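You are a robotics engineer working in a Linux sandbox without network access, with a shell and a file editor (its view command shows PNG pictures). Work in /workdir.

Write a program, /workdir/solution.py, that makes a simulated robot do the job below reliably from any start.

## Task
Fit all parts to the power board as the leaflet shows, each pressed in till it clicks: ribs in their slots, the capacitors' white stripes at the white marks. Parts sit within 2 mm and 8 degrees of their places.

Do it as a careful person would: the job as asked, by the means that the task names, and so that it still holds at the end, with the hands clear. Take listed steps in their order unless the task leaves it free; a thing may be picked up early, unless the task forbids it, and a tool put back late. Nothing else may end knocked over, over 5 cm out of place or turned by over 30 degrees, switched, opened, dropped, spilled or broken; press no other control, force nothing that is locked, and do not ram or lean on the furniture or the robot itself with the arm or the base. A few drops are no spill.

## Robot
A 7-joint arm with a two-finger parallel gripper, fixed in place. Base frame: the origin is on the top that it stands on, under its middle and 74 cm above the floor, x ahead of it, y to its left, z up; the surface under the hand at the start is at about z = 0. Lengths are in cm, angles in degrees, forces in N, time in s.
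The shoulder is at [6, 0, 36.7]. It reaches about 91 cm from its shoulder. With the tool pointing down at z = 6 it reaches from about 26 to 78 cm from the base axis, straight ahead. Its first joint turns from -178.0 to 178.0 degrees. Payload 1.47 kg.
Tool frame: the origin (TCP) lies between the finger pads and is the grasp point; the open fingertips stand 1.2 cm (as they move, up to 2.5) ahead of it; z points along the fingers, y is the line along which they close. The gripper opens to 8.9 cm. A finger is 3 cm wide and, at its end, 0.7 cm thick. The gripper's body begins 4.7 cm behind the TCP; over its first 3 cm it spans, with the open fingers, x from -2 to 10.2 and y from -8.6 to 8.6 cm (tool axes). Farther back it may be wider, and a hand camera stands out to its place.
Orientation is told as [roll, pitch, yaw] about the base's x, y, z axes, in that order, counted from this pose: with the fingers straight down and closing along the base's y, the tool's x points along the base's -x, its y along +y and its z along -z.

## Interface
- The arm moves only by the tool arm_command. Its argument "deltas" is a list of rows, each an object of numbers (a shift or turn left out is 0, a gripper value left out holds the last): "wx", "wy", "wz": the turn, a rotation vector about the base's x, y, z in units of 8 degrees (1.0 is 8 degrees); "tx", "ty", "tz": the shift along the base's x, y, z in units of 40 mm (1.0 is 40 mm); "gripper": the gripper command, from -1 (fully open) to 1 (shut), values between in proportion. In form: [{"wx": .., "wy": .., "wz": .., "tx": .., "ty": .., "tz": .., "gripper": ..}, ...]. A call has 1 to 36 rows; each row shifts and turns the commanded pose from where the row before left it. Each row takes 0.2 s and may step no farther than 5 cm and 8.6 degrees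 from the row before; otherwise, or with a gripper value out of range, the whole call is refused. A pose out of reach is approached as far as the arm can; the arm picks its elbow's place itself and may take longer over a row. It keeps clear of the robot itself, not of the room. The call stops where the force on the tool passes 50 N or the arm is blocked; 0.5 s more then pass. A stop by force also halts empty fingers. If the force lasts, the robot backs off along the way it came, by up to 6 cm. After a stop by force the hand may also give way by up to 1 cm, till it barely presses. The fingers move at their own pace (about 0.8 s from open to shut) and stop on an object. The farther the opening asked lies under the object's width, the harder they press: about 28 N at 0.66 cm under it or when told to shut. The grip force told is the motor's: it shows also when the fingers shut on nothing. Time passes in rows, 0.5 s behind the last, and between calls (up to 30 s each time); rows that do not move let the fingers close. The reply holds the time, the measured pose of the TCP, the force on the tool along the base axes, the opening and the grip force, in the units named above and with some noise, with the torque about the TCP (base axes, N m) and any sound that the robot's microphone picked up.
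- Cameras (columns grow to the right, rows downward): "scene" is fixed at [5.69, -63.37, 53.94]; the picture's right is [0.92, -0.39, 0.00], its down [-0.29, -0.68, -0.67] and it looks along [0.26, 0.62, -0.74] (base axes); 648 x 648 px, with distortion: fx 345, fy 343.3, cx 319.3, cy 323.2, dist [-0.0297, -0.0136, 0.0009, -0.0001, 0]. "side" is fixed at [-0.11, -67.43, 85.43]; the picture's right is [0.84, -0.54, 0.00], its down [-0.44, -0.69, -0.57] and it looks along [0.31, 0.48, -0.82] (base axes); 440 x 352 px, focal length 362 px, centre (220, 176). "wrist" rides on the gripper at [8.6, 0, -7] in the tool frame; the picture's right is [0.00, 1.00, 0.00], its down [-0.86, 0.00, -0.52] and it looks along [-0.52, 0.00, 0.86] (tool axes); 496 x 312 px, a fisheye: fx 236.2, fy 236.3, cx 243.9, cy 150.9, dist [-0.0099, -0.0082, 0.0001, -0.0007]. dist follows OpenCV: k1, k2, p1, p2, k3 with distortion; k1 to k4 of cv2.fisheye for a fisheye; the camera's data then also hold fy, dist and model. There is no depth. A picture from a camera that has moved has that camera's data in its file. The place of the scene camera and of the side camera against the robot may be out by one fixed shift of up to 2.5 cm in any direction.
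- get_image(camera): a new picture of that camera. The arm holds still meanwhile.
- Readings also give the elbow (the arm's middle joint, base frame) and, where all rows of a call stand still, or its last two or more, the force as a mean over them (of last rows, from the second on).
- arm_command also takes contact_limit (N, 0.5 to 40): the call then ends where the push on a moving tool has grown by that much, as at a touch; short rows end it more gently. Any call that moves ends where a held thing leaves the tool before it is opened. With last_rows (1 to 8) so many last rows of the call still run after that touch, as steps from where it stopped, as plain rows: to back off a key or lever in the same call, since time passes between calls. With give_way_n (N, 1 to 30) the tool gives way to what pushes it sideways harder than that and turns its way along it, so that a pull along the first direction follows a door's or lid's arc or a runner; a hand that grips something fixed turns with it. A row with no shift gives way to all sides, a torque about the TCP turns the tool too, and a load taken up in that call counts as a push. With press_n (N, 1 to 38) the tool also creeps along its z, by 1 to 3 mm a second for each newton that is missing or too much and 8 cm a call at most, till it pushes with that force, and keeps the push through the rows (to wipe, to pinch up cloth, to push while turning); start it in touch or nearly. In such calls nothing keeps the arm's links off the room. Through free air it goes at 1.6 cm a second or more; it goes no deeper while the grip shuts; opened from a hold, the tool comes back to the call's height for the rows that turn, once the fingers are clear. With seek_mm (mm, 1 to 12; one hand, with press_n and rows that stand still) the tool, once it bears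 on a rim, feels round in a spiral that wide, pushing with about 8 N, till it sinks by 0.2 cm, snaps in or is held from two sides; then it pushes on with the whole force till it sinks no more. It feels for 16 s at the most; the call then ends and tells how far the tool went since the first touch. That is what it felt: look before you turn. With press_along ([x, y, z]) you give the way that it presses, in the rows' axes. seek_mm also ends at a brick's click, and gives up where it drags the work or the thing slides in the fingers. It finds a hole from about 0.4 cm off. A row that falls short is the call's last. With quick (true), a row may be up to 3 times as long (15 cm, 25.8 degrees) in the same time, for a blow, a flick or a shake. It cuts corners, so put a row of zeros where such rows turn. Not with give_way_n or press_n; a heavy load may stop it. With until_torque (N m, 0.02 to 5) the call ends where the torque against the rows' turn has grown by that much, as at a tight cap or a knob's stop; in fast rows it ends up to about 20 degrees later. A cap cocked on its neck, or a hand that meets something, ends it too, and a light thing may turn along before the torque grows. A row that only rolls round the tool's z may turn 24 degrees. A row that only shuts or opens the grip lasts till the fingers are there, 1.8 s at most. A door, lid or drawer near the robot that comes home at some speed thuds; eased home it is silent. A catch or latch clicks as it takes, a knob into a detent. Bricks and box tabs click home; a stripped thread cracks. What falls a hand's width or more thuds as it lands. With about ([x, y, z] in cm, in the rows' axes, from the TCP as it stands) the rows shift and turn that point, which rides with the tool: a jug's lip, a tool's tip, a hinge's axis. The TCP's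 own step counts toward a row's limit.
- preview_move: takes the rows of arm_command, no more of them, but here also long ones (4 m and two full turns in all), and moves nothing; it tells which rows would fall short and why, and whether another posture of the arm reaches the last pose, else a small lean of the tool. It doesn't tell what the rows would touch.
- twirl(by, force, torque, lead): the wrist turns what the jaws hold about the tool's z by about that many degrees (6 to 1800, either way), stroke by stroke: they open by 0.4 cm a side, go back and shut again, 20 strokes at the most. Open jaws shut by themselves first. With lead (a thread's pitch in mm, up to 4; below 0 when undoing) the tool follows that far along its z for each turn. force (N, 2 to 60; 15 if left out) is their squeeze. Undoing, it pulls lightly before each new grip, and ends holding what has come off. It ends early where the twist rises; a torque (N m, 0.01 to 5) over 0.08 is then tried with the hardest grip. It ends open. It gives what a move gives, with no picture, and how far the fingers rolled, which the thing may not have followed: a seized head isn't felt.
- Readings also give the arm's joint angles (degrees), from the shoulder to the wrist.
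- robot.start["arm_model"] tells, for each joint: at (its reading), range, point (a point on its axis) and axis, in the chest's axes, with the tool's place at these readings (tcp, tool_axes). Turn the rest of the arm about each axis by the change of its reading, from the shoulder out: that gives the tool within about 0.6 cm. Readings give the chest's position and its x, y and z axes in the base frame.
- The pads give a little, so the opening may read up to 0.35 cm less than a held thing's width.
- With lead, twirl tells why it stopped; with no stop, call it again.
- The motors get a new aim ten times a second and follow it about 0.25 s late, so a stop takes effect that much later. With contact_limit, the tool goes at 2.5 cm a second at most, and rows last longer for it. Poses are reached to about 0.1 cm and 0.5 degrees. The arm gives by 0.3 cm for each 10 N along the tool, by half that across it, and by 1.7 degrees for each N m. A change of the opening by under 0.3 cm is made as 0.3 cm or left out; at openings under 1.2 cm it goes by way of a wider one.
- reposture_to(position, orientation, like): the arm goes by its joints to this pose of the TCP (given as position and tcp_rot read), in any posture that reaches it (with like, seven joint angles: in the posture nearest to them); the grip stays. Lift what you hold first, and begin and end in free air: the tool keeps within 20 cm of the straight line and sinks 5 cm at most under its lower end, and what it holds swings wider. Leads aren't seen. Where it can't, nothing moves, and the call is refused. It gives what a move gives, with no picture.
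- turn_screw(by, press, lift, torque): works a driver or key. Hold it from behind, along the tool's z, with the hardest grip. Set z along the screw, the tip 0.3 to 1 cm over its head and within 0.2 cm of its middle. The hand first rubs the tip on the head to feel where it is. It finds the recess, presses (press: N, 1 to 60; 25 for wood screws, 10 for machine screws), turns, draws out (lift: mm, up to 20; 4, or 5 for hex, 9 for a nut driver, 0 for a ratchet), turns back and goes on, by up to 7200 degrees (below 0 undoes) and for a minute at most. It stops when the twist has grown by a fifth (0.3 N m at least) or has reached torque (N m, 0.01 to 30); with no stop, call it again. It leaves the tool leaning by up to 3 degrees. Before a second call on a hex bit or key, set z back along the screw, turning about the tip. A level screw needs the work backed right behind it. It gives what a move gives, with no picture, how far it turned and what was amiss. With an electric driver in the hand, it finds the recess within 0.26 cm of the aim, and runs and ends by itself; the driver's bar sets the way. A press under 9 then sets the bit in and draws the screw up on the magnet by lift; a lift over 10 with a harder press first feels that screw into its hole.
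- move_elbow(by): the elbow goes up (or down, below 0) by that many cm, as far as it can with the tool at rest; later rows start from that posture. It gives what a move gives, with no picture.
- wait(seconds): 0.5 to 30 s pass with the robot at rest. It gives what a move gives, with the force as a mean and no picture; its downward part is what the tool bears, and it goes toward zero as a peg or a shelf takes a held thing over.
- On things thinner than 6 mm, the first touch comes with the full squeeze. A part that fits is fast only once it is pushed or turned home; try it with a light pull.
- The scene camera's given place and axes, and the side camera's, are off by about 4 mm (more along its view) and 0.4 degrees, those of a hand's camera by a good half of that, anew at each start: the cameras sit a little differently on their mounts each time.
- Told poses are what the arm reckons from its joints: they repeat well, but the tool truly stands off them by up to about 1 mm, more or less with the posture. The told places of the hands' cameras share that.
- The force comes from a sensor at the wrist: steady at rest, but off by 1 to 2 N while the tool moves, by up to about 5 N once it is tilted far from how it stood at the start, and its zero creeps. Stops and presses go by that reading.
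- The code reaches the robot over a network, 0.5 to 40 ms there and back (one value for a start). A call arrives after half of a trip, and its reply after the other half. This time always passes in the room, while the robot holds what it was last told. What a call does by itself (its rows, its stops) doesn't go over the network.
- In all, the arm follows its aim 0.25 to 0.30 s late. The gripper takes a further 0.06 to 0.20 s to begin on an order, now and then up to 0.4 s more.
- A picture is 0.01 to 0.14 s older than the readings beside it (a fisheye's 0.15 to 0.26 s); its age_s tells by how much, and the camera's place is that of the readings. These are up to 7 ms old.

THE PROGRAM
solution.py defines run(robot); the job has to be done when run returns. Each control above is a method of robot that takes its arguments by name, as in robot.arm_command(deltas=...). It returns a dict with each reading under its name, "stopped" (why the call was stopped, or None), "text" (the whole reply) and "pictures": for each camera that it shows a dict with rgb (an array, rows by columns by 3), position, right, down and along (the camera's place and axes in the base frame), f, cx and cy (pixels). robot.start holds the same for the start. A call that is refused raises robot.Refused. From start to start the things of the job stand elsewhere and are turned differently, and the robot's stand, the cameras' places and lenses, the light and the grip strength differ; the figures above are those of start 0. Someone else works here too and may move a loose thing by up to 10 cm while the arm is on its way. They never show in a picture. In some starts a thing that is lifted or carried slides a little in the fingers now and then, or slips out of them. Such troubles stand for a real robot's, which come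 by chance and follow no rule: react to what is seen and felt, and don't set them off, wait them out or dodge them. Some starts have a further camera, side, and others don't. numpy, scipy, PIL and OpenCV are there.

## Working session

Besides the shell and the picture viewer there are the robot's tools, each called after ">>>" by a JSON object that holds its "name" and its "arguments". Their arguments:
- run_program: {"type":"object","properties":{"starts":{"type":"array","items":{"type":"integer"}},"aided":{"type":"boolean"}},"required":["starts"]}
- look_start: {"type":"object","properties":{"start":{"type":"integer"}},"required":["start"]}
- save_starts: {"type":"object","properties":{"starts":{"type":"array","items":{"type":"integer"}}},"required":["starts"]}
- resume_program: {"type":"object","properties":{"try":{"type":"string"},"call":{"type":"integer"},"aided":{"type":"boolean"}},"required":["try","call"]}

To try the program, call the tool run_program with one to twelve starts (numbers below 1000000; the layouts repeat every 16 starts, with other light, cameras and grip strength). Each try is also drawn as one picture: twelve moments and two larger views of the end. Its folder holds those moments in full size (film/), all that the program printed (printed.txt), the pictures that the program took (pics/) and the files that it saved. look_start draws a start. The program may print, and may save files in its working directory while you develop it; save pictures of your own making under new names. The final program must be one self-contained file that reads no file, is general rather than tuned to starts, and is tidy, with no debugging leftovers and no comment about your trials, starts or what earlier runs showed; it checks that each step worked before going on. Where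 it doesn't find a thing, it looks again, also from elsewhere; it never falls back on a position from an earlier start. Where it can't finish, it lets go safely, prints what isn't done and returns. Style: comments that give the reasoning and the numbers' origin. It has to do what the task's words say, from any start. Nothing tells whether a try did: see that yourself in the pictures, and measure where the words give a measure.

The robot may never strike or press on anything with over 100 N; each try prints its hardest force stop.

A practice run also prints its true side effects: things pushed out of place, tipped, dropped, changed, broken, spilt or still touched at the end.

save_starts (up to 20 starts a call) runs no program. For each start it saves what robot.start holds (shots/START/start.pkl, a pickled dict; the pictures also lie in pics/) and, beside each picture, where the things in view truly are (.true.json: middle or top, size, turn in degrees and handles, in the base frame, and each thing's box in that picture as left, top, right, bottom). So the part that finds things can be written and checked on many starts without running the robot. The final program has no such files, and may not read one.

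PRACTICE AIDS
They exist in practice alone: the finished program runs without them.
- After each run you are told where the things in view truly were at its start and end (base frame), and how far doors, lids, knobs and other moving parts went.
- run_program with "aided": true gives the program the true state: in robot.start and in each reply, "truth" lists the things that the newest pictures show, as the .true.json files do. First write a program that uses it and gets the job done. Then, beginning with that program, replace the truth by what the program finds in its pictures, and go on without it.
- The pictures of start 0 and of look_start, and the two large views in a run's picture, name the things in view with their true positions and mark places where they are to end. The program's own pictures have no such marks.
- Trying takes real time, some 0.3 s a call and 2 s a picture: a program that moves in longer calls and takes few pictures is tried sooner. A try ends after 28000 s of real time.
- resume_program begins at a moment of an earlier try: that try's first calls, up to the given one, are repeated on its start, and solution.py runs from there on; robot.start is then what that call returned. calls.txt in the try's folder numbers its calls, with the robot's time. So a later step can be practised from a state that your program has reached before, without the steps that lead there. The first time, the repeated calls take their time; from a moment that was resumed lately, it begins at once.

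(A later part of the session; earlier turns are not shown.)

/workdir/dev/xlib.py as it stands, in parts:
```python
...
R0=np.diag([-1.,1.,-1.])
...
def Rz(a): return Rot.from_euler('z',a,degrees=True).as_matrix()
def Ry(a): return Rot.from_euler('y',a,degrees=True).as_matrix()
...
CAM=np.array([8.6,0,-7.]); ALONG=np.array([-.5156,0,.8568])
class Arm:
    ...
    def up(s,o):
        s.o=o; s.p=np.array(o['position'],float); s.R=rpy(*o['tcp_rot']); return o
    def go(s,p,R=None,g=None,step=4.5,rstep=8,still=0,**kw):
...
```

View /workdir/runs/002_start0/film.png

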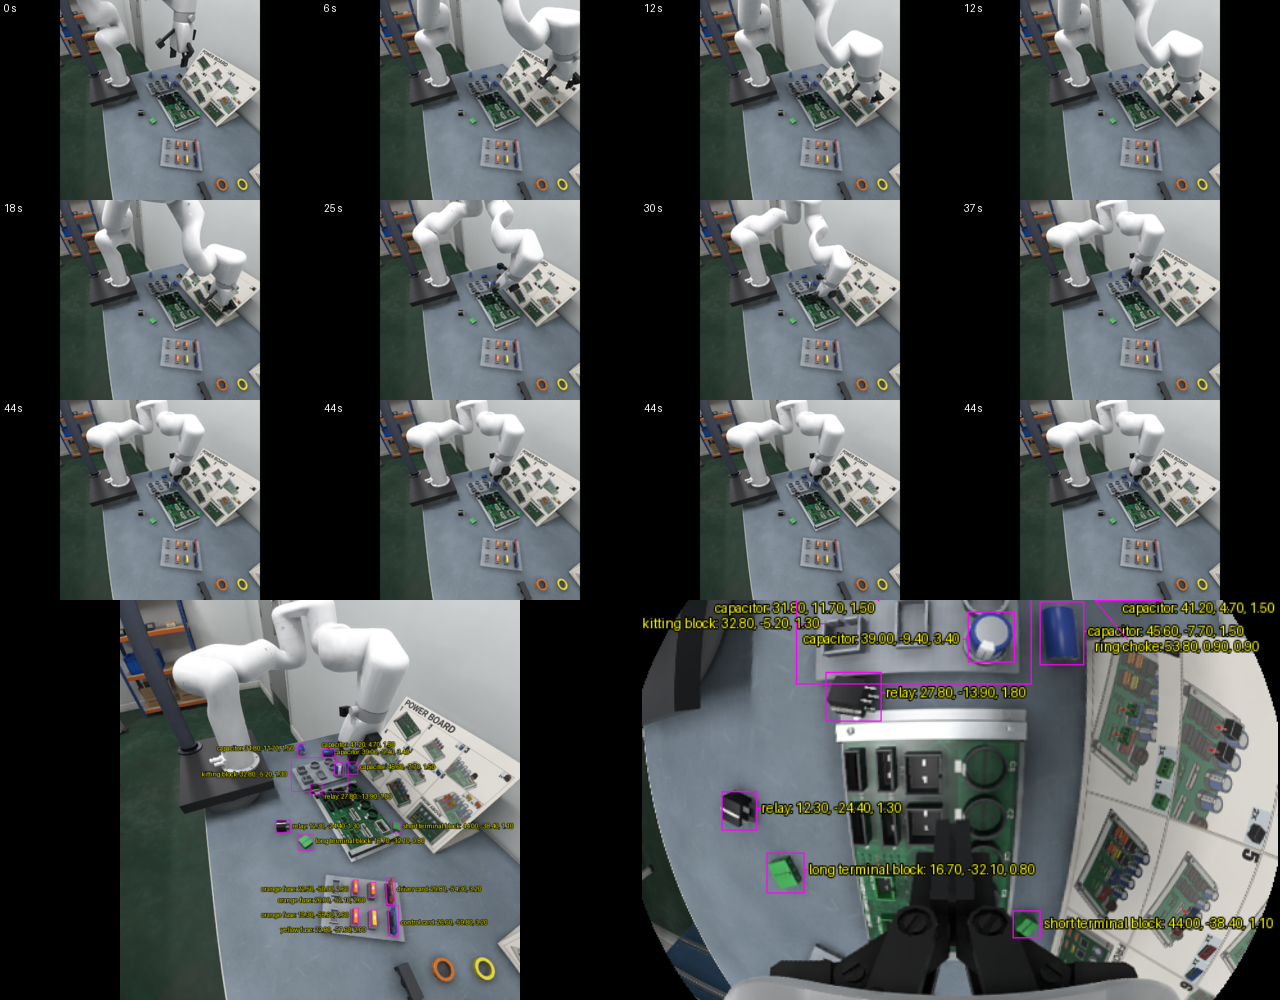

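```bash
cd /workdir; cat > dev/mont.py <<'EOF'
import cv2,sys,numpy as np
def mont(files,out,cols=2,scale=1.5,rot=False,crop=None):
    ims=[]
    for f in files:
        i=cv2.imread(f) if isinstance(f,str) else f
        if crop: i=i[crop[1]:crop[3],crop[0]:crop[2]]
        if rot: i=i[::-1,::-1]
        i=cv2.resize(i,None,fx=scale,fy=scale,interpolation=cv2.INTER_CUBIC)
        if isinstance(f,str): cv2.putText(i,f.split('/')[-1][:-4],(3,14),0,0.5,(0,255,255),1)
        ims.append(i)
    h=max(i.shape[0] for i in ims); w=max(i.shape[1] for i in ims)
    ims=[cv2.copyMakeBorder(i,0,h-i.shape[0],0,w-i.shape[1],0) for i in ims]
    while len(ims)%cols: ims.append(np.zeros_like(ims[0]))
    cv2.imwrite(out,np.vstack([np.hstack(ims[i:i+cols]) for i in range(0,len(ims),cols)]))
if __name__=='__main__':
    run=sys.argv[1]; cols=int(sys.argv[2]); sc=float(sys.argv[3])
    import glob
    d=glob.glob(f'/workdir/runs/{run}*')[0]
    mont([f'{d}/pics/{int(n):03d}_wrist.png' for n in sys.argv[4:]],'/workdir/v/m.png',cols,sc)
EOF
python3 -c "
import sys; sys.path.insert(0,'dev')
from mont import *
mont([f'runs/002_start0/pics/{n:03d}_wrist.png' for n in (3,5,8,10,12,15,17,19,22)],'v/leaf.png',3,2.2,True,(110,0,390,240))
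"
```

```text
(no output)
```

View /workdir/v/leaf.png

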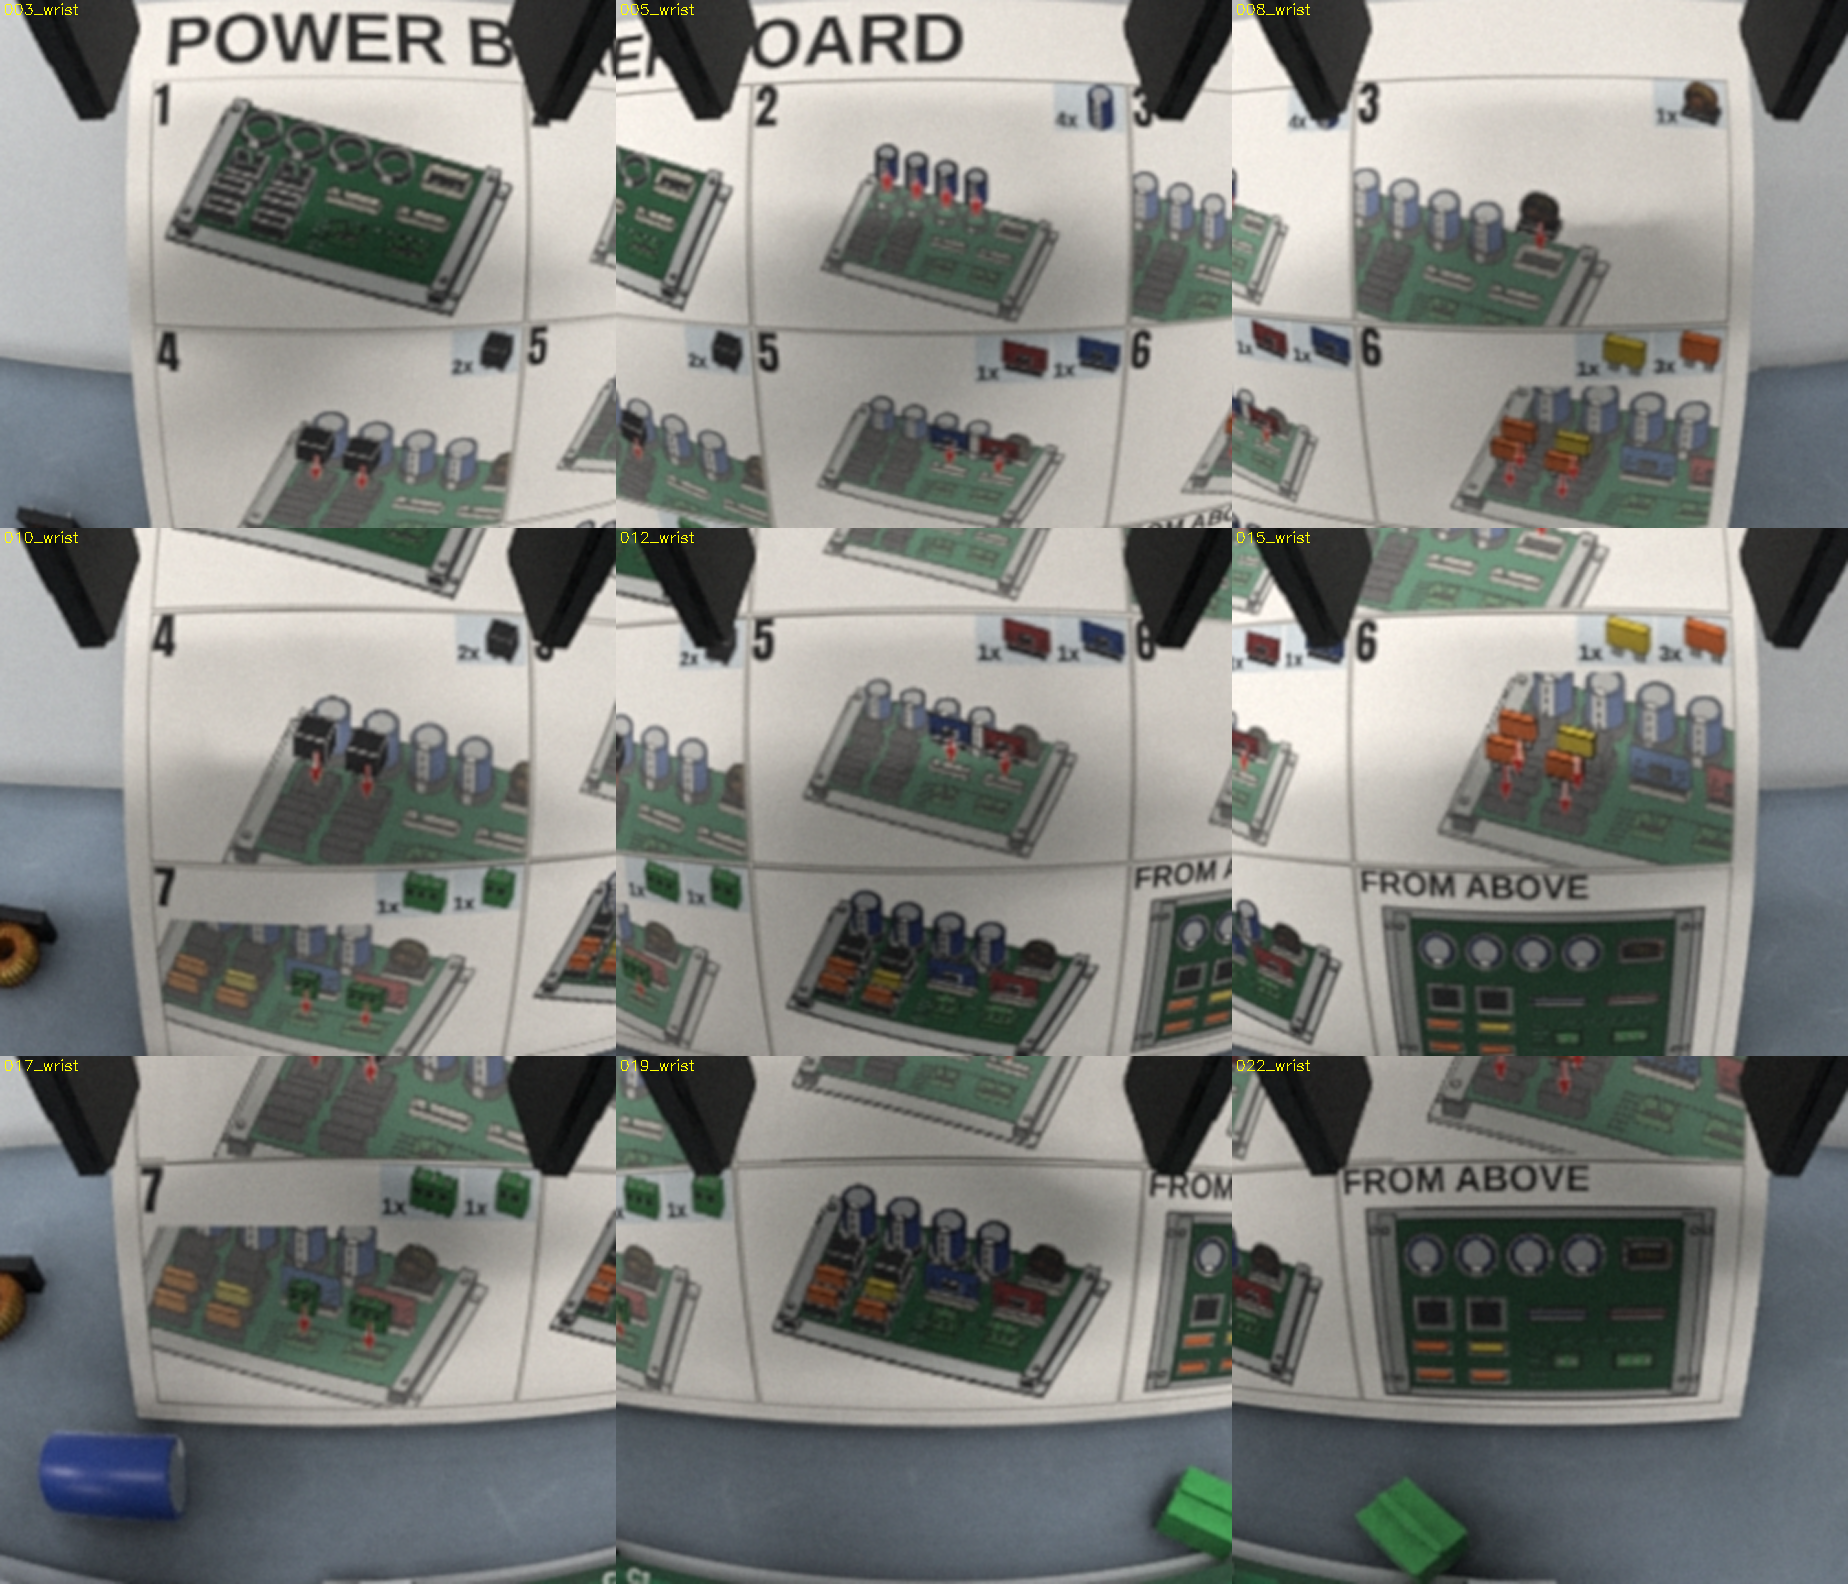

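```bash
cd /workdir; python3 dev/mont.py 002 2 2 25 28 30 32 34 37 39 41
```

```text
(no output)
```

View /workdir/v/m.png

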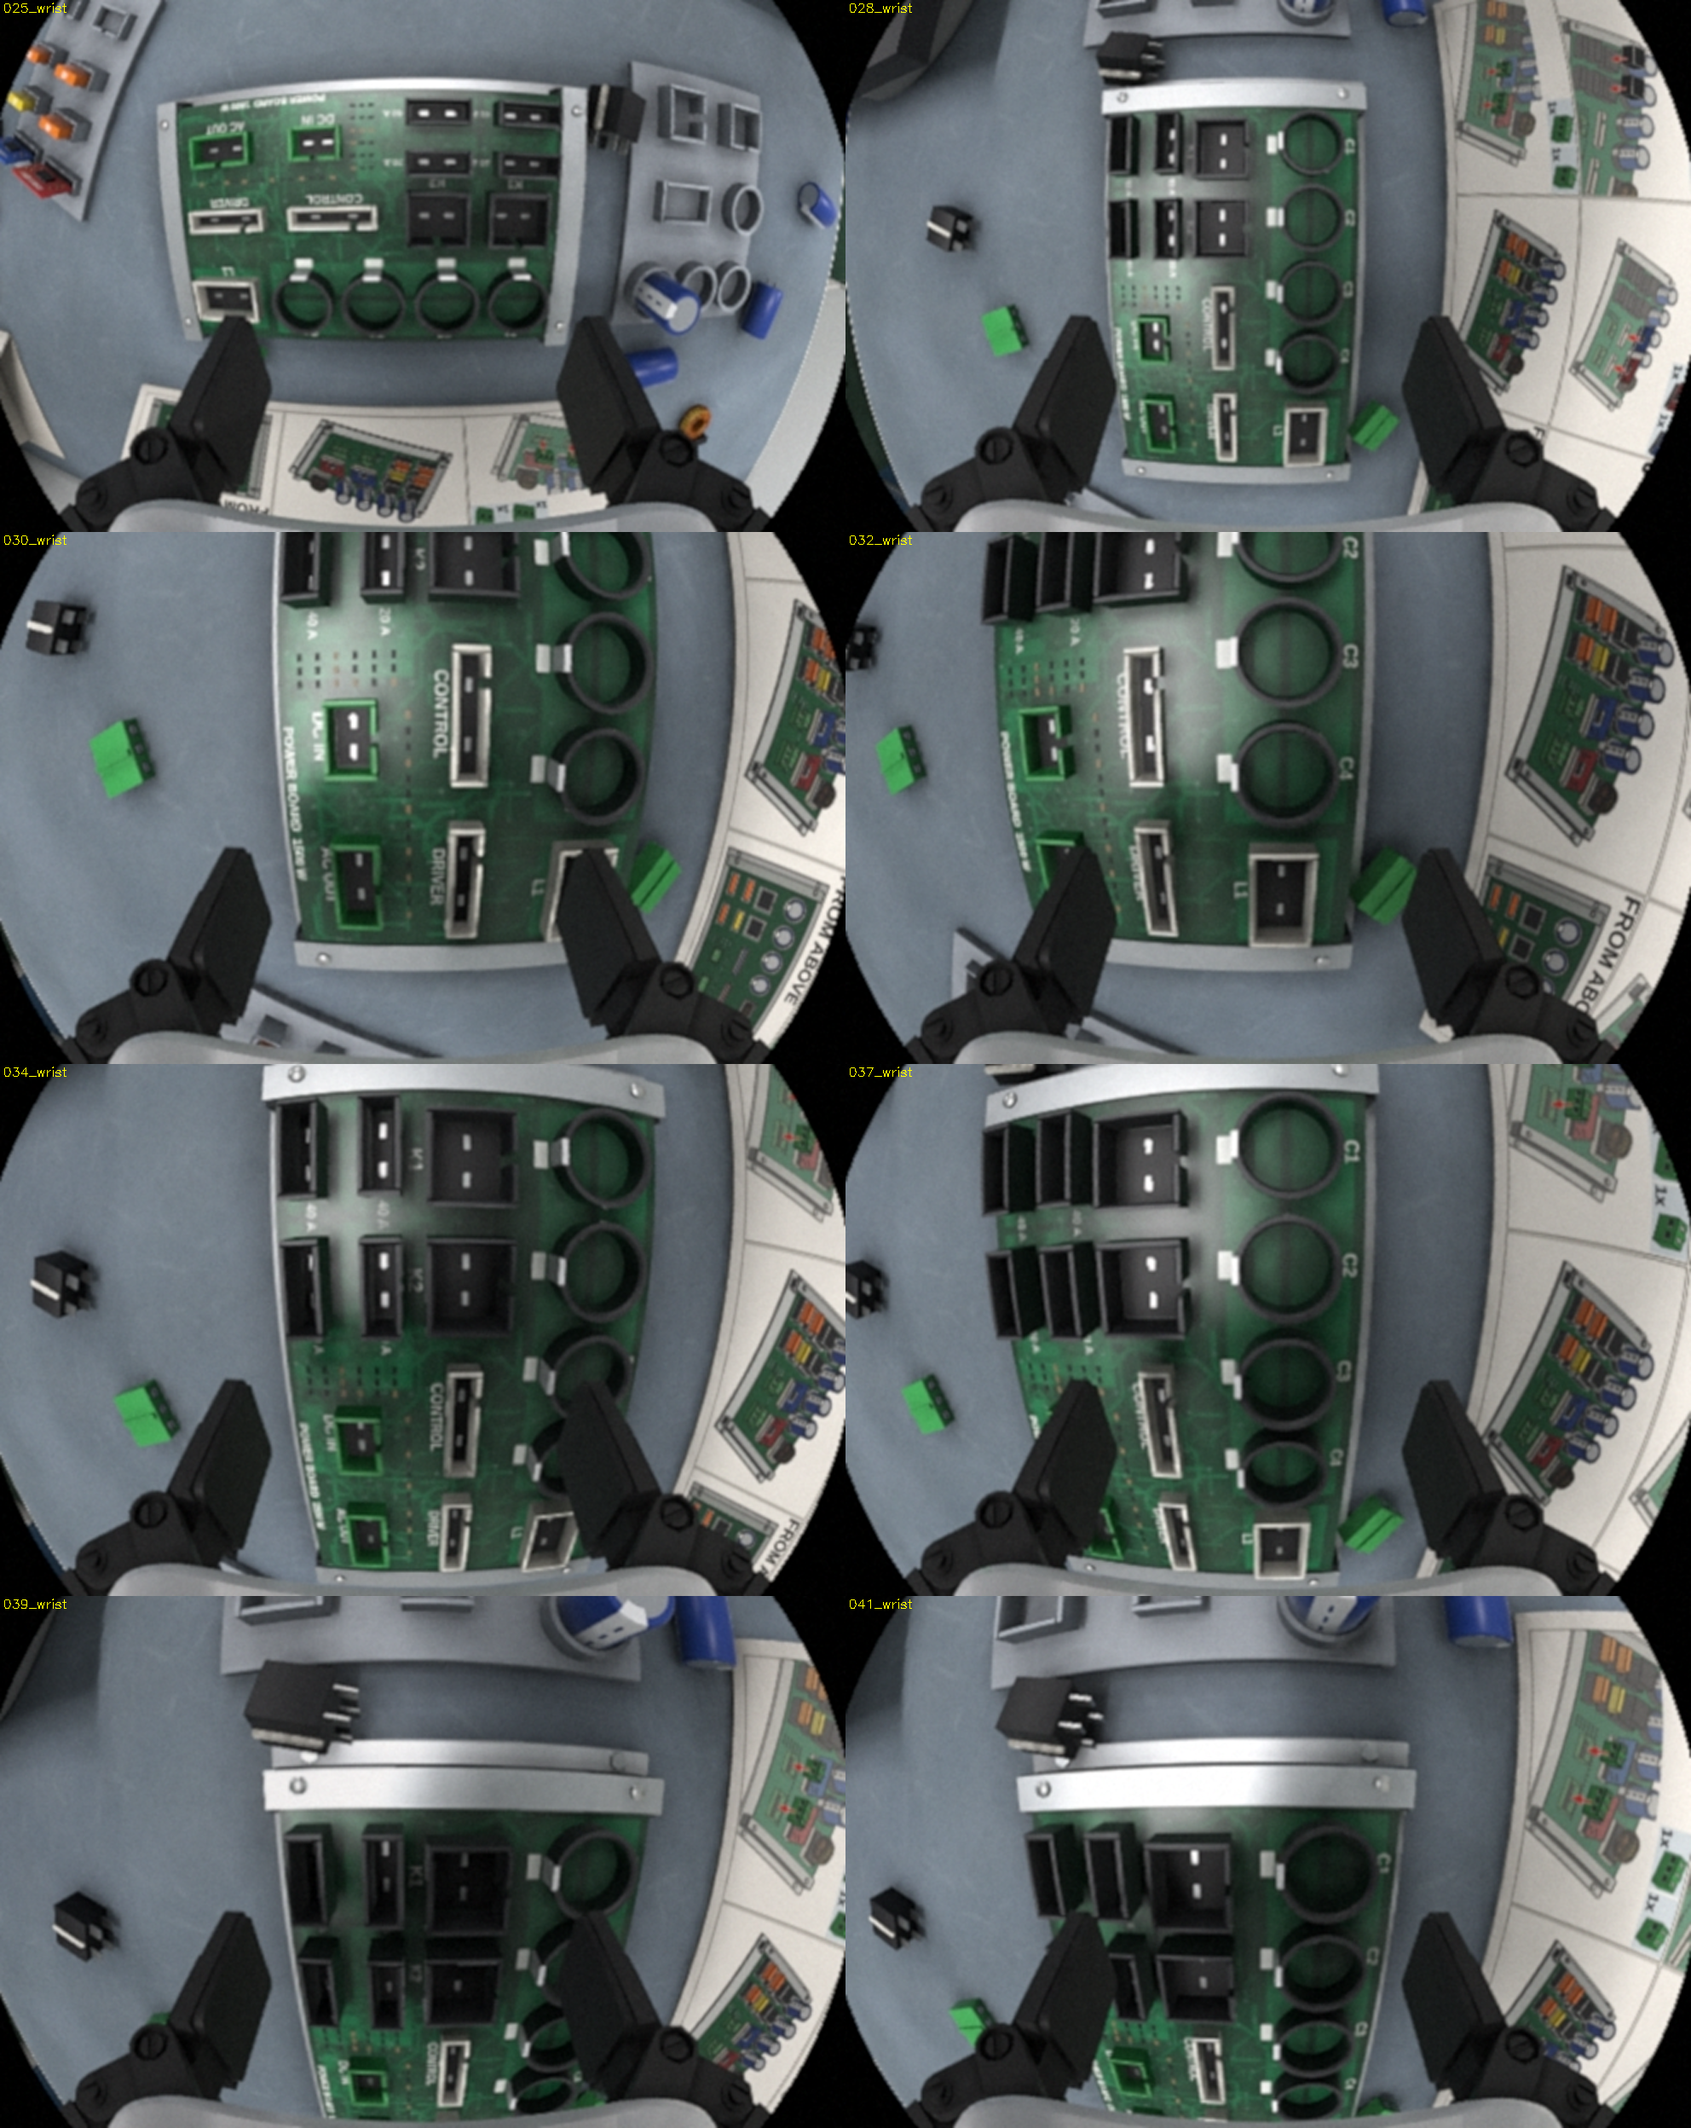

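```bash
cd /workdir
cat > dev/geo.py <<'EOF'
import numpy as np, cv2, json, pickle, glob
from scipy.spatial.transform import Rotation as Rot
class Cam:
    def __init__(s,d,rgb=None):
        s.d=d; s.rgb=d.get('rgb',rgb); s.p=np.array(d['position'],float)
        R=np.array([d['right'],d['down'],d['along']],float).T
        u,_,vt=np.linalg.svd(R); s.R=u@vt
        s.f=np.array([d['f'],d.get('fy',d['f'])]); s.c=np.array([d['cx'],d['cy']]); s.model=d.get('model'); s.k=np.array(d.get('dist',[0]*5),float)
    def proj(s,P):
        Q=(np.asarray(P,float)-s.p)@s.R
        if s.model=='fisheye':
            r=np.hypot(Q[...,0],Q[...,1]); t=np.arctan2(r,Q[...,2]); t2=t*t
            d=t*(1+t2*(s.k[0]+t2*(s.k[1]+t2*(s.k[2]+t2*s.k[3]))))
            return Q[...,:2]*(d/np.maximum(r,1e-9))[...,None]*s.f+s.c
        x=Q[...,0]/Q[...,2]; y=Q[...,1]/Q[...,2]; r2=x*x+y*y; k=s.k
        g=1+r2*(k[0]+r2*(k[1]+r2*k[4]))
        return np.stack([x*g+2*k[2]*x*y+k[3]*(r2+2*x*x),y*g+k[2]*(r2+2*y*y)+2*k[3]*x*y],-1)*s.f+s.c
    def ray(s,uv):
        m=(np.asarray(uv,float)-s.c)/s.f
        if s.model=='fisheye':
            d=np.linalg.norm(m,axis=-1); t=d.copy()
            for _ in range(8):
                t2=t*t; t=d/(1+t2*(s.k[0]+t2*(s.k[1]+t2*(s.k[2]+t2*s.k[3]))))
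            v=np.concatenate([m*(np.sin(t)/np.maximum(d,1e-9))[...,None],np.cos(t)[...,None]],-1)
        else:
            K=np.eye(3); q=cv2.undistortPoints(m.reshape(-1,1,2),K,s.k).reshape(m.shape)
            v=np.concatenate([q,np.ones(q.shape[:-1]+(1,))],-1); v/=np.linalg.norm(v,axis=-1,keepdims=True)
        return v@s.R.T
    def hit(s,uv,z=0):
        r=s.ray(uv); return s.p+r*((z-s.p[2])/r[...,2])[...,None]
def load(path):
    return Cam(json.load(open(path+'.json')),cv2.imread(path+'.png')[...,::-1].copy())
def tri(cams,uvs):
    A=np.zeros((3,3)); b=np.zeros(3)
    for c,uv in zip(cams,uvs):
        r=c.ray(np.array(uv,float)); M=np.eye(3)-np.outer(r,r); A+=M; b+=M@c.p
    return np.linalg.solve(A,b)
def ortho(c,x0,x1,y0,y1,z,res,T=None):
    xs=np.arange(x0,x1,res); ys=np.arange(y1,y0,-res); X,Y=np.meshgrid(xs,ys)
    P=np.stack([X,Y,np.full_like(X,z)],-1)
    if T is not None: P=P@T[:3,:3].T+T[:3,3]
    uv=c.proj(P).astype(np.float32)
    return cv2.remap(c.rgb,uv[...,0],uv[...,1],cv2.INTER_CUBIC)
EOF
python3 -c "
import sys; sys.path.insert(0,'dev')
from geo import *
ims=[]
for s in (0,1,13,14,9,12):
  for n in ('scene','side'):
    c=load(f'shots/{s}/pics/000_{n}')
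    o=ortho(c,-40,40,-40,40,0,0.2)[...,::-1].copy()
    for k in range(0,401,50):
        cv2.line(o,(k,0),(k,400),(0,255,255) if k==200 else (0,120,120),1); cv2.line(o,(0,k),(400,k),(0,255,255) if k==200 else (0,120,120),1)
    ims.append(o)
cv2.imwrite('v/m.png',np.vstack([np.hstack(ims[i:i+4]) for i in (0,4,8)]))
"

```

```text
(no output)
```

View /workdir/v/m.png

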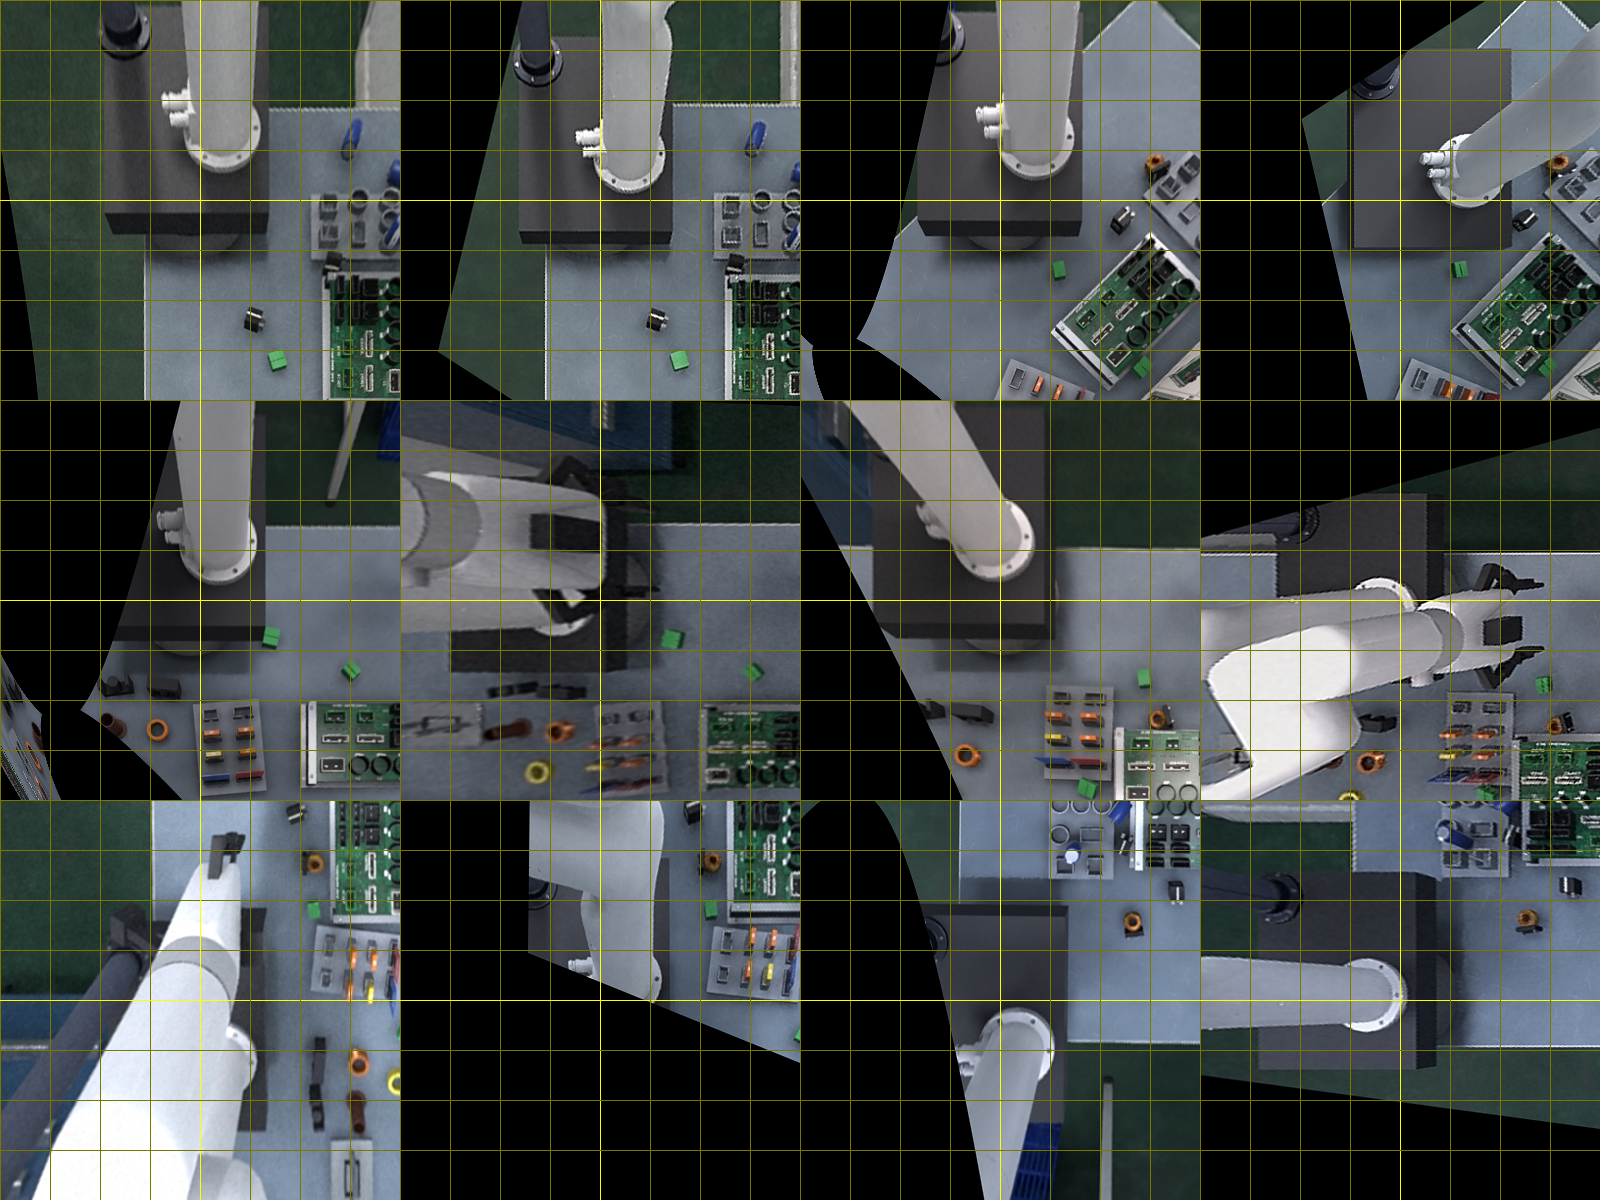

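```bash
cd /workdir; python3 -c "
import pickle,numpy as np
from scipy.spatial.transform import Rotation as Rot
for s in (0,1,3,6,9,12):
    m=pickle.load(open(f'shots/{s}/start.pkl','rb'))['arm_model']
    # bring to zero config
    P=np.array(m['point']);A=np.array(m['axis']);q=-np.radians(m['at']);t=np.array(m['tcp']);X=np.array(m['tool_axes'])
    for i in range(7):
        R=Rot.from_rotvec(A[i]*q[i]).as_matrix()
        P[i+1:]=(P[i+1:]-P[i])@R.T+P[i];A[i+1:]=A[i+1:]@R.T;t=R@(t-P[i])+P[i];X=X@R.T
    np.set_printoptions(suppress=True,precision=2,linewidth=200)
    print(s,m['at']);print(P.ravel(),t);print(A.ravel(),X.ravel())
"
cat >> dev/xlib.py <<'EOF'
class Kin:
    def __init__(s,start):
        m=start['arm_model']; s.at=np.array(m['at']); s.lim=np.array(m['range'],float)
        s.P=np.array(m['point'])+start['chest position']; s.A=np.array(m['axis']); s.A/=np.linalg.norm(s.A,axis=1)[:,None]
        s.t=np.array(m['tcp'])+start['chest position']; s.X=np.array(m['tool_axes']).T
        s.K=np.array([np.cross(np.eye(3),a) for a in s.A]); s.K2=s.K@s.K
    def fk(s,q):
        n=len(q); R=np.tile(np.eye(3),(n,1,1)); t=np.zeros((n,3)); Ps=[];As=[]
        d=np.radians(q-s.at)
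        for i in range(7):
            p=R@s.P[i]+t; Ps.append(p); As.append(R@s.A[i])
            R=R@(np.eye(3)+np.sin(d[:,i])[:,None,None]*s.K[i]+(1-np.cos(d[:,i]))[:,None,None]*s.K2[i]); t=p-R@s.P[i]
        return R@s.t+t,R@s.X,np.stack(Ps,1),np.stack(As,1)
    def ik(s,p,R,q0,margin=10):
        rng=np.random.default_rng(0); az=np.degrees(np.arctan2(p[1],p[0]-6))
        q=np.array([az,20,0,110,0,40,0])+rng.normal(size=(60,7))*[30,20,30,20,60,30,100]; q[0]=q0
        lo,hi=s.lim[:,0]+margin,s.lim[:,1]-margin; hi[3]=155
        for it in range(60):
            q=np.clip(q,lo,hi); t,X,P,A=s.fk(q)
            e=np.hstack([p-t,20*Rot.from_matrix(R@X.transpose(0,2,1)).as_rotvec()])
            J=np.concatenate([np.cross(A,t[:,None]-P),20*A],2).transpose(0,2,1)
            dq=np.degrees((J.transpose(0,2,1)@np.linalg.solve(J@J.transpose(0,2,1)+4*np.eye(6),e[...,None]))[...,0])
            q=q+dq*np.minimum(1,25/np.abs(dq).max(1,keepdims=True).clip(1e-6))
        ok=np.linalg.norm(e,axis=1)<.05
        if not ok.any(): return None
        c=np.abs(q-q0).sum(1)*.3+np.abs(q[:,2])+np.abs(q[:,4])*.5+1e5*~ok
        return q[c.argmin()]
def jump(a,k,p,R):
    q=k.ik(np.array(p,float),R,np.array(a.o['joint angles']))
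    if q is None: print('no ik',p); return False
    e=Rot.from_matrix(R@R0).as_euler('xyz',degrees=True); t=time.time(); t0=a.o['time_s']; q0=a.o['joint angles']
    try: o=a.up(a.r.reposture_to(position=[float(x) for x in p],orientation=e.tolist(),like=q.tolist()))
    except a.r.Refused as x: print('refused',x,np.round(q)); return False
    print('jump',np.round(np.array(o['position'])-p,2),'dq',np.abs(q-q0).max().round(),'q',np.round(q),'off',np.round(o['joint angles']-q),'dt %.1f real %.1f'%(o['time_s']-t0,time.time()-t),o['stopped'])
    return True
EOF
cat dev/xlib.py > solution.py; cat >> solution.py <<'EOF'
def run(robot):
    a=Arm(robot); k=Kin(robot.start); log=[]
    def view(tag,target,dist,yaw,pitch,up=0):
        R=Rz(yaw)@Ry(pitch)@R0
        d=Rz(yaw)@Ry(pitch+up)@R0@ALONG
        p=np.array(target,float)-dist*d-R@CAM
        q=k.ik(p,R,np.array(a.o['joint angles']))
        if q is None: print('skip',tag,yaw); return
        if np.abs(q-a.o['joint angles']).max()>35:
            a.go(a.p+[0,0,max(0,17-a.p[2])])
            if not jump(a,k,[p[0],p[1],max(p[2],17)],R): return
        a.go(p,R,still=2)
        o=robot.get_image(camera='wrist'); log.append((tag,o['pictures']['wrist'],dict(a.o)))
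    T={}
    for t in robot.start['truth']: T.setdefault(t['name'],[]).append(t)
    print(robot.start['truth'])
    for yaw in (0,90,180,270):
        view('choke',[30.7,-20,1],12.5,yaw,-10,15)
    for yaw in (22,112,202,292):
        view('relay',[47.1,-10.9,1.3],12.5,yaw,-10,15)
        view('relay',[47.1,-10.9,1.3],11,yaw,-30,15)
    for yaw in (-10,80,170):
        view('cap',[70.5,-28.7,1.5],12.5,yaw,-10,15)
    for yaw in (0,90,180,270):
        view('blockA',[59,-31,1.5],18,yaw,15)
    for yaw in (0,90,180,270):
        view('board',[37,-33,2],22,yaw,10)
    for x in (30,37,44):
        for y,yaw in ((-37,270),(-30,270),(-31,90),(-33,0),(-33,180)):
            view('board',[x,y,2],16,yaw,5,8)
    for yaw in (-10,80,170,260):
        view('blockB',[10,-33,1.5],18,yaw,10)
        view('blockB',[10,-36,1.5],16,yaw,-10,10)
    a.go(a.p+[0,0,15])
    pickle.dump(log,open('log.pkl','wb'))
    # the hand before the scene camera
    c=robot.start['pictures']['scene']; p=c['position']+32*c['along']; p[2]-=8
    log=[]
    for yaw,g in ((0,-1),(90,-1),(90,0),(90,1),(180,-1),(270,-1),(45,0)):
        if jump(a,k,p,Rz(yaw)@R0):
            a.go(p,g=g,still=5); log.append(('hand',robot.get_image(camera='scene')['pictures']['scene'],dict(a.o)))
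    # finger tips on the table
    jump(a,k,[33,0,15],R0)
    for g in (-1,-.5,0,.3,.5,.7,.85,1):
        a.go([33,0,3.5],R0,g=g,still=5)
        a.go([33,0,0.5],R0,step=.1,contact_limit=3)
        o=robot.wait(seconds=.5); print('tip',o['gripper_width'],o['position'],o['mean force']); a.up(o)
    a.go([33,0,6],R0)
    for g in (-1,-.5,0,.3,.5,.7,.85,1):
        a.go(a.p,R0,g=g,still=5); log.append(('fing',robot.get_image(camera='wrist')['pictures']['wrist'],dict(a.o)))
    pickle.dump(log,open('log2.pkl','wb'))
EOF
```

```text
0 [-50.34, -19.04, 7.97, 137.67, 2.99, 61.23, 135.77]
[ 6.    0.    0.    6.    0.    0.    6.    0.   29.3  11.25  0.   29.31  3.51 -0.   63.55  3.51 -0.   63.55 -4.09 -0.   73.25] [-4.1   0.   88.23]
[ 0.  0.  1. -0.  1.  0. -0. -0.  1. -0.  1.  0. -0. -0.  1.  0.  1.  0. -0.  0.  1.] [-1. -0. -0.  0. -1.  0. -0.  0.  1.]
1 [-86.06, 39.84, 102.48, 125.64, -41.63, 70.44, -143.35]
[ 6.    0.    0.    6.    0.    0.    6.    0.   29.3  11.25  0.   29.31  3.5   0.   63.57  3.5   0.   63.57 -4.09  0.   73.27] [-4.08  0.01 88.25]
[ 0.  0.  1.  0.  1.  0.  0. -0.  1.  0.  1.  0.  0. -0.  1.  0.  1.  0.  0.  0.  1.] [-1.  0.  0. -0. -1.  0.  0.  0.  1.]
3 [50.67, -19.0, 7.05, 148.65, 2.89, 50.26, -124.63]
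[ 6.    0.    0.    6.    0.    0.    6.    0.   29.31 11.25 -0.   29.3   3.51  0.01 63.55  3.51  0.01 63.55 -4.1   0.   73.25] [-4.1   0.01 88.23]
[ 0.  0.  1.  0.  1.  0.  0. -0.  1. -0.  1. -0.  0.  0.  1. -0.  1. -0.  0.  0.  1.] [-1. -0.  0.  0. -1.  0.  0.  0.  1.]
6 [-92.9, -12.84, 4.46, 139.95, 1.19, 52.92, 90.58]
[ 6.    0.    0.    6.    0.    0.    6.    0.   29.3  11.25  0.   29.3   3.49  0.   63.55  3.49  0.   63.55 -4.11  0.   73.24] [-4.11  0.01 88.22]
[ 0.  0.  1. -0.  1.  0.  0. -0.  1. -0.  1. -0.  0.  0.  1. -0.  1. -0.  0.  0.  1.] [-1.  0.  0. -0. -1.  0.  0.  0.  1.]
9 [75.78, -6.8, 5.93, 136.47, 0.86, 50.31, -99.01]
[ 6.    0.    0.    6.    0.    0.    6.   -0.   29.31 11.25 -0.01 29.31  3.49 -0.   63.57  3.49 -0.   63.57 -4.11 -0.   73.26] [-4.11 -0.01 88.24]
[ 0.  0.  1.  0.  1.  0. -0.  0.  1.  0.  1.  0. -0. -0.  1.  0.  1.  0. -0. -0.  1.] [-1.  0. -0. -0. -1. -0. -0. -0.  1.]
12 [37.92, 2.55, 5.73, 108.42, -0.28, 69.02, -136.28]
[ 6.    0.    0.    6.    0.    0.    6.   -0.   29.3  11.25  0.   29.3   3.49  0.   63.56  3.49  0.   63.56 -4.11  0.01 73.26] [-4.1   0.01 88.24]
[ 0.  0.  1. -0.  1.  0.  0.  0.  1. -0.  1. -0.  0.  0.  1.  0.  1. -0. -0.  0.  1.] [-1.  0. -0. -0. -1.  0. -0.  0.  1.]
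```

>>> {"name": "run_program", "arguments": {"starts": [15], "aided": true}}

```text
start 15: the program ran to its end; ended at 347 s after 234 calls; force stops 0; side effects: none; picture: runs/003_start15/film.png
truly, at the start (base frame, cm): capacitor middle [65.8, -52.0, 1.5], turned 67.0 degrees; capacitor middle [59.8, -39.0, 3.4], turned 125.0 degrees; capacitor middle [51.2, -38.6, 1.5], turned 0.0 degrees; capacitor middle [70.5, -28.7, 1.5], turned 169.0 degrees; ring choke middle [30.7, -20.0, 0.9], turned 38.0 degrees; relay middle [47.1, -10.9, 1.3], turned 22.0 degrees; relay middle [47.8, -21.4, 1.3], turned -127.0 degrees; control card middle [5.7, -38.8, 3.2], turned 171.0 degrees; driver card middle [12.0, -39.8, 3.2], turned 171.0 degrees; orange fuse middle [12.7, -35.4, 2.6], turned 171.0 degrees; orange fuse middle [7.0, -30.5, 2.6], turned 171.0 degrees; yellow fuse middle [6.4, -34.4, 2.6], turned 171.0 degrees; orange fuse middle [13.3, -31.4, 2.6], turned 171.0 degrees; short terminal block middle [15.0, -23.9, 1.5], turned 147.0 degrees; long terminal block middle [23.0, -44.1, 1.1], turned -179.0 degrees; power board leaflet middle [37.0, -56.8, 13.3], turned -180.0 degrees
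truly, at the end (base frame, cm): capacitor middle [65.8, -52.0, 1.5], turned 67.0 degrees; capacitor middle [59.8, -39.0, 3.4], turned 125.0 degrees; capacitor middle [51.2, -38.6, 1.5], turned 0.0 degrees; capacitor middle [70.5, -28.7, 1.5], turned 169.0 degrees; ring choke middle [30.7, -20.0, 0.9], turned 38.0 degrees; relay middle [47.1, -10.9, 1.3], turned 22.0 degrees; relay middle [47.8, -21.4, 1.3], turned -127.0 degrees; control card middle [5.7, -38.8, 3.2], turned 171.0 degrees; driver card middle [12.0, -39.8, 3.2], turned 171.0 degrees; orange fuse middle [12.7, -35.4, 2.6], turned 171.0 degrees; orange fuse middle [7.0, -30.5, 2.6], turned 171.0 degrees; yellow fuse middle [6.4, -34.4, 2.6], turned 171.0 degrees; orange fuse middle [13.3, -31.4, 2.6], turned 171.0 degrees; short terminal block middle [15.0, -23.9, 1.5], turned 147.0 degrees; long terminal block middle [23.0, -44.1, 1.1], turned -179.0 degrees; kitting block middle [9.8, -32.9, 1.4], turned 171.0 degrees
0.01, 2.49] [0.26, -0.14, 0.11]
go [33.   0.   3.5] -> [32.99, 0.06, 3.47] [0.0, 0.0, 0.2] [-10.4, 29.4, 20.5, 141.2, 137.5, -14.7, 49.0] [0.2, -0.4, -0.3] 0.0 None t 327.3 real 0.9 []
go [33.   0.   0.5] -> [33.01, 0.05, 2.43] [0.0, 0.0, 0.2] [-7.1, 31.0, 17.4, 140.8, 136.5, -12.9, 50.5] [0.1, -0.3, 0.4] 0.0 stopped in row 13: the force on the tool changed by as much as was asked; the commanded pose now lies on the row's line, as far along as the tool got t 330.5 real 1.5 []
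time_s: 330.5
position: [33.01, 0.05, 2.43]
tcp_rot: [0.0, 0.0, 0.2]
contact_force: [0.1, -0.3, 0.4]
ft_torque: [0.02, 0.08, 0.0]
gripper_width: 0.0
grip_force: 16.3
joint angles: [-7.1, 31.0, 17.4, 140.8, 136.5, -12.9, 50.5]
elbow: [25.4, -0.8, 59.3]
joints allow a turn about the tool's z of: [170.0, -260.0]
chest position: [-0.03, -0.0, 36.7]
chest axes: [[1.0, 0.0, 0.0], [0.0, 1.0, 0.0], [0.0, 0.0, 1.0]]
stopped in row 13: the force on the tool changed by as much as was asked; the commanded pose now lies on the row's line, as far along as the tool got
tip 0.0 [33.02, 0.05, 2.43] [0.15, -0.26, 0.16]
go [33  0  6] -> [32.98, -0.05, 5.98] [-0.1, -0.1, -0.3] [-18.7, 25.9, 28.4, 141.9, 140.4, -19.1, 45.5] [0.1, -0.4, -0.2] 0.0 None t 332.3 real 0.4 []
go [32.98 -0.05  5.98] -> [33.0, -0.04, 6.0] [0.0, -0.1, 0.2] [-19.1, 25.9, 28.7, 141.8, 140.3, -19.2, 45.1] [0.2, -0.4, -0.3] 8.88 None t 334.1 real 0.8 []
go [33.   -0.04  6.  ] -> [33.0, -0.04, 5.99] [0.0, -0.1, 0.2] [-19.0, 25.9, 28.7, 141.8, 140.3, -19.2, 45.1] [0.1, -0.3, -0.3] 6.68 None t 335.9 real 0.7 []
go [33.   -0.04  5.99] -> [33.0, -0.04, 5.99] [0.0, 0.4, -0.3] [-19.5, 26.4, 29.1, 141.2, 140.7, -20.0, 44.9] [0.4, -0.3, -0.3] 4.47 None t 337.8 real 0.8 []
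go [33.   -0.04  5.99] -> [32.99, -0.0, 5.97] [0.1, -0.1, 0.2] [-19.1, 26.0, 28.8, 141.8, 140.3, -19.2, 45.1] [0.3, -0.3, -0.2] 3.09 None t 339.6 real 0.7 []
go [32.99 -0.    5.97] -> [33.0, -0.0, 5.97] [0.1, -0.1, -0.3] [-19.0, 26.0, 28.6, 141.8, 140.5, -19.2, 45.4] [0.4, -0.3, -0.1] 2.21 None t 341.4 real 0.7 []
go [33.   -0.    5.97] -> [33.0, -0.0, 5.96] [0.1, -0.1, 0.2] [-19.1, 26.0, 28.8, 141.8, 140.3, -19.2, 45.1] [0.3, -0.3, 0.0] 1.28 None t 343.3 real 0.7 []
go [33.   -0.    5.96] -> [33.0, -0.0, 5.96] [0.1, -0.1, 0.2] [-19.1, 26.0, 28.8, 141.8, 140.3, -19.2, 45.1] [0.3, -0.3, -0.1] 0.61 None t 345.1 real 0.7 []
go [33.   -0.    5.96] -> [33.01, -0.0, 5.96] [0.0, 0.4, -0.3] [-19.5, 26.5, 29.1, 141.2, 140.7, -19.9, 45.0] [0.4, -0.2, -0.3] 0.0 None t 346.9 real 0.8 []
```

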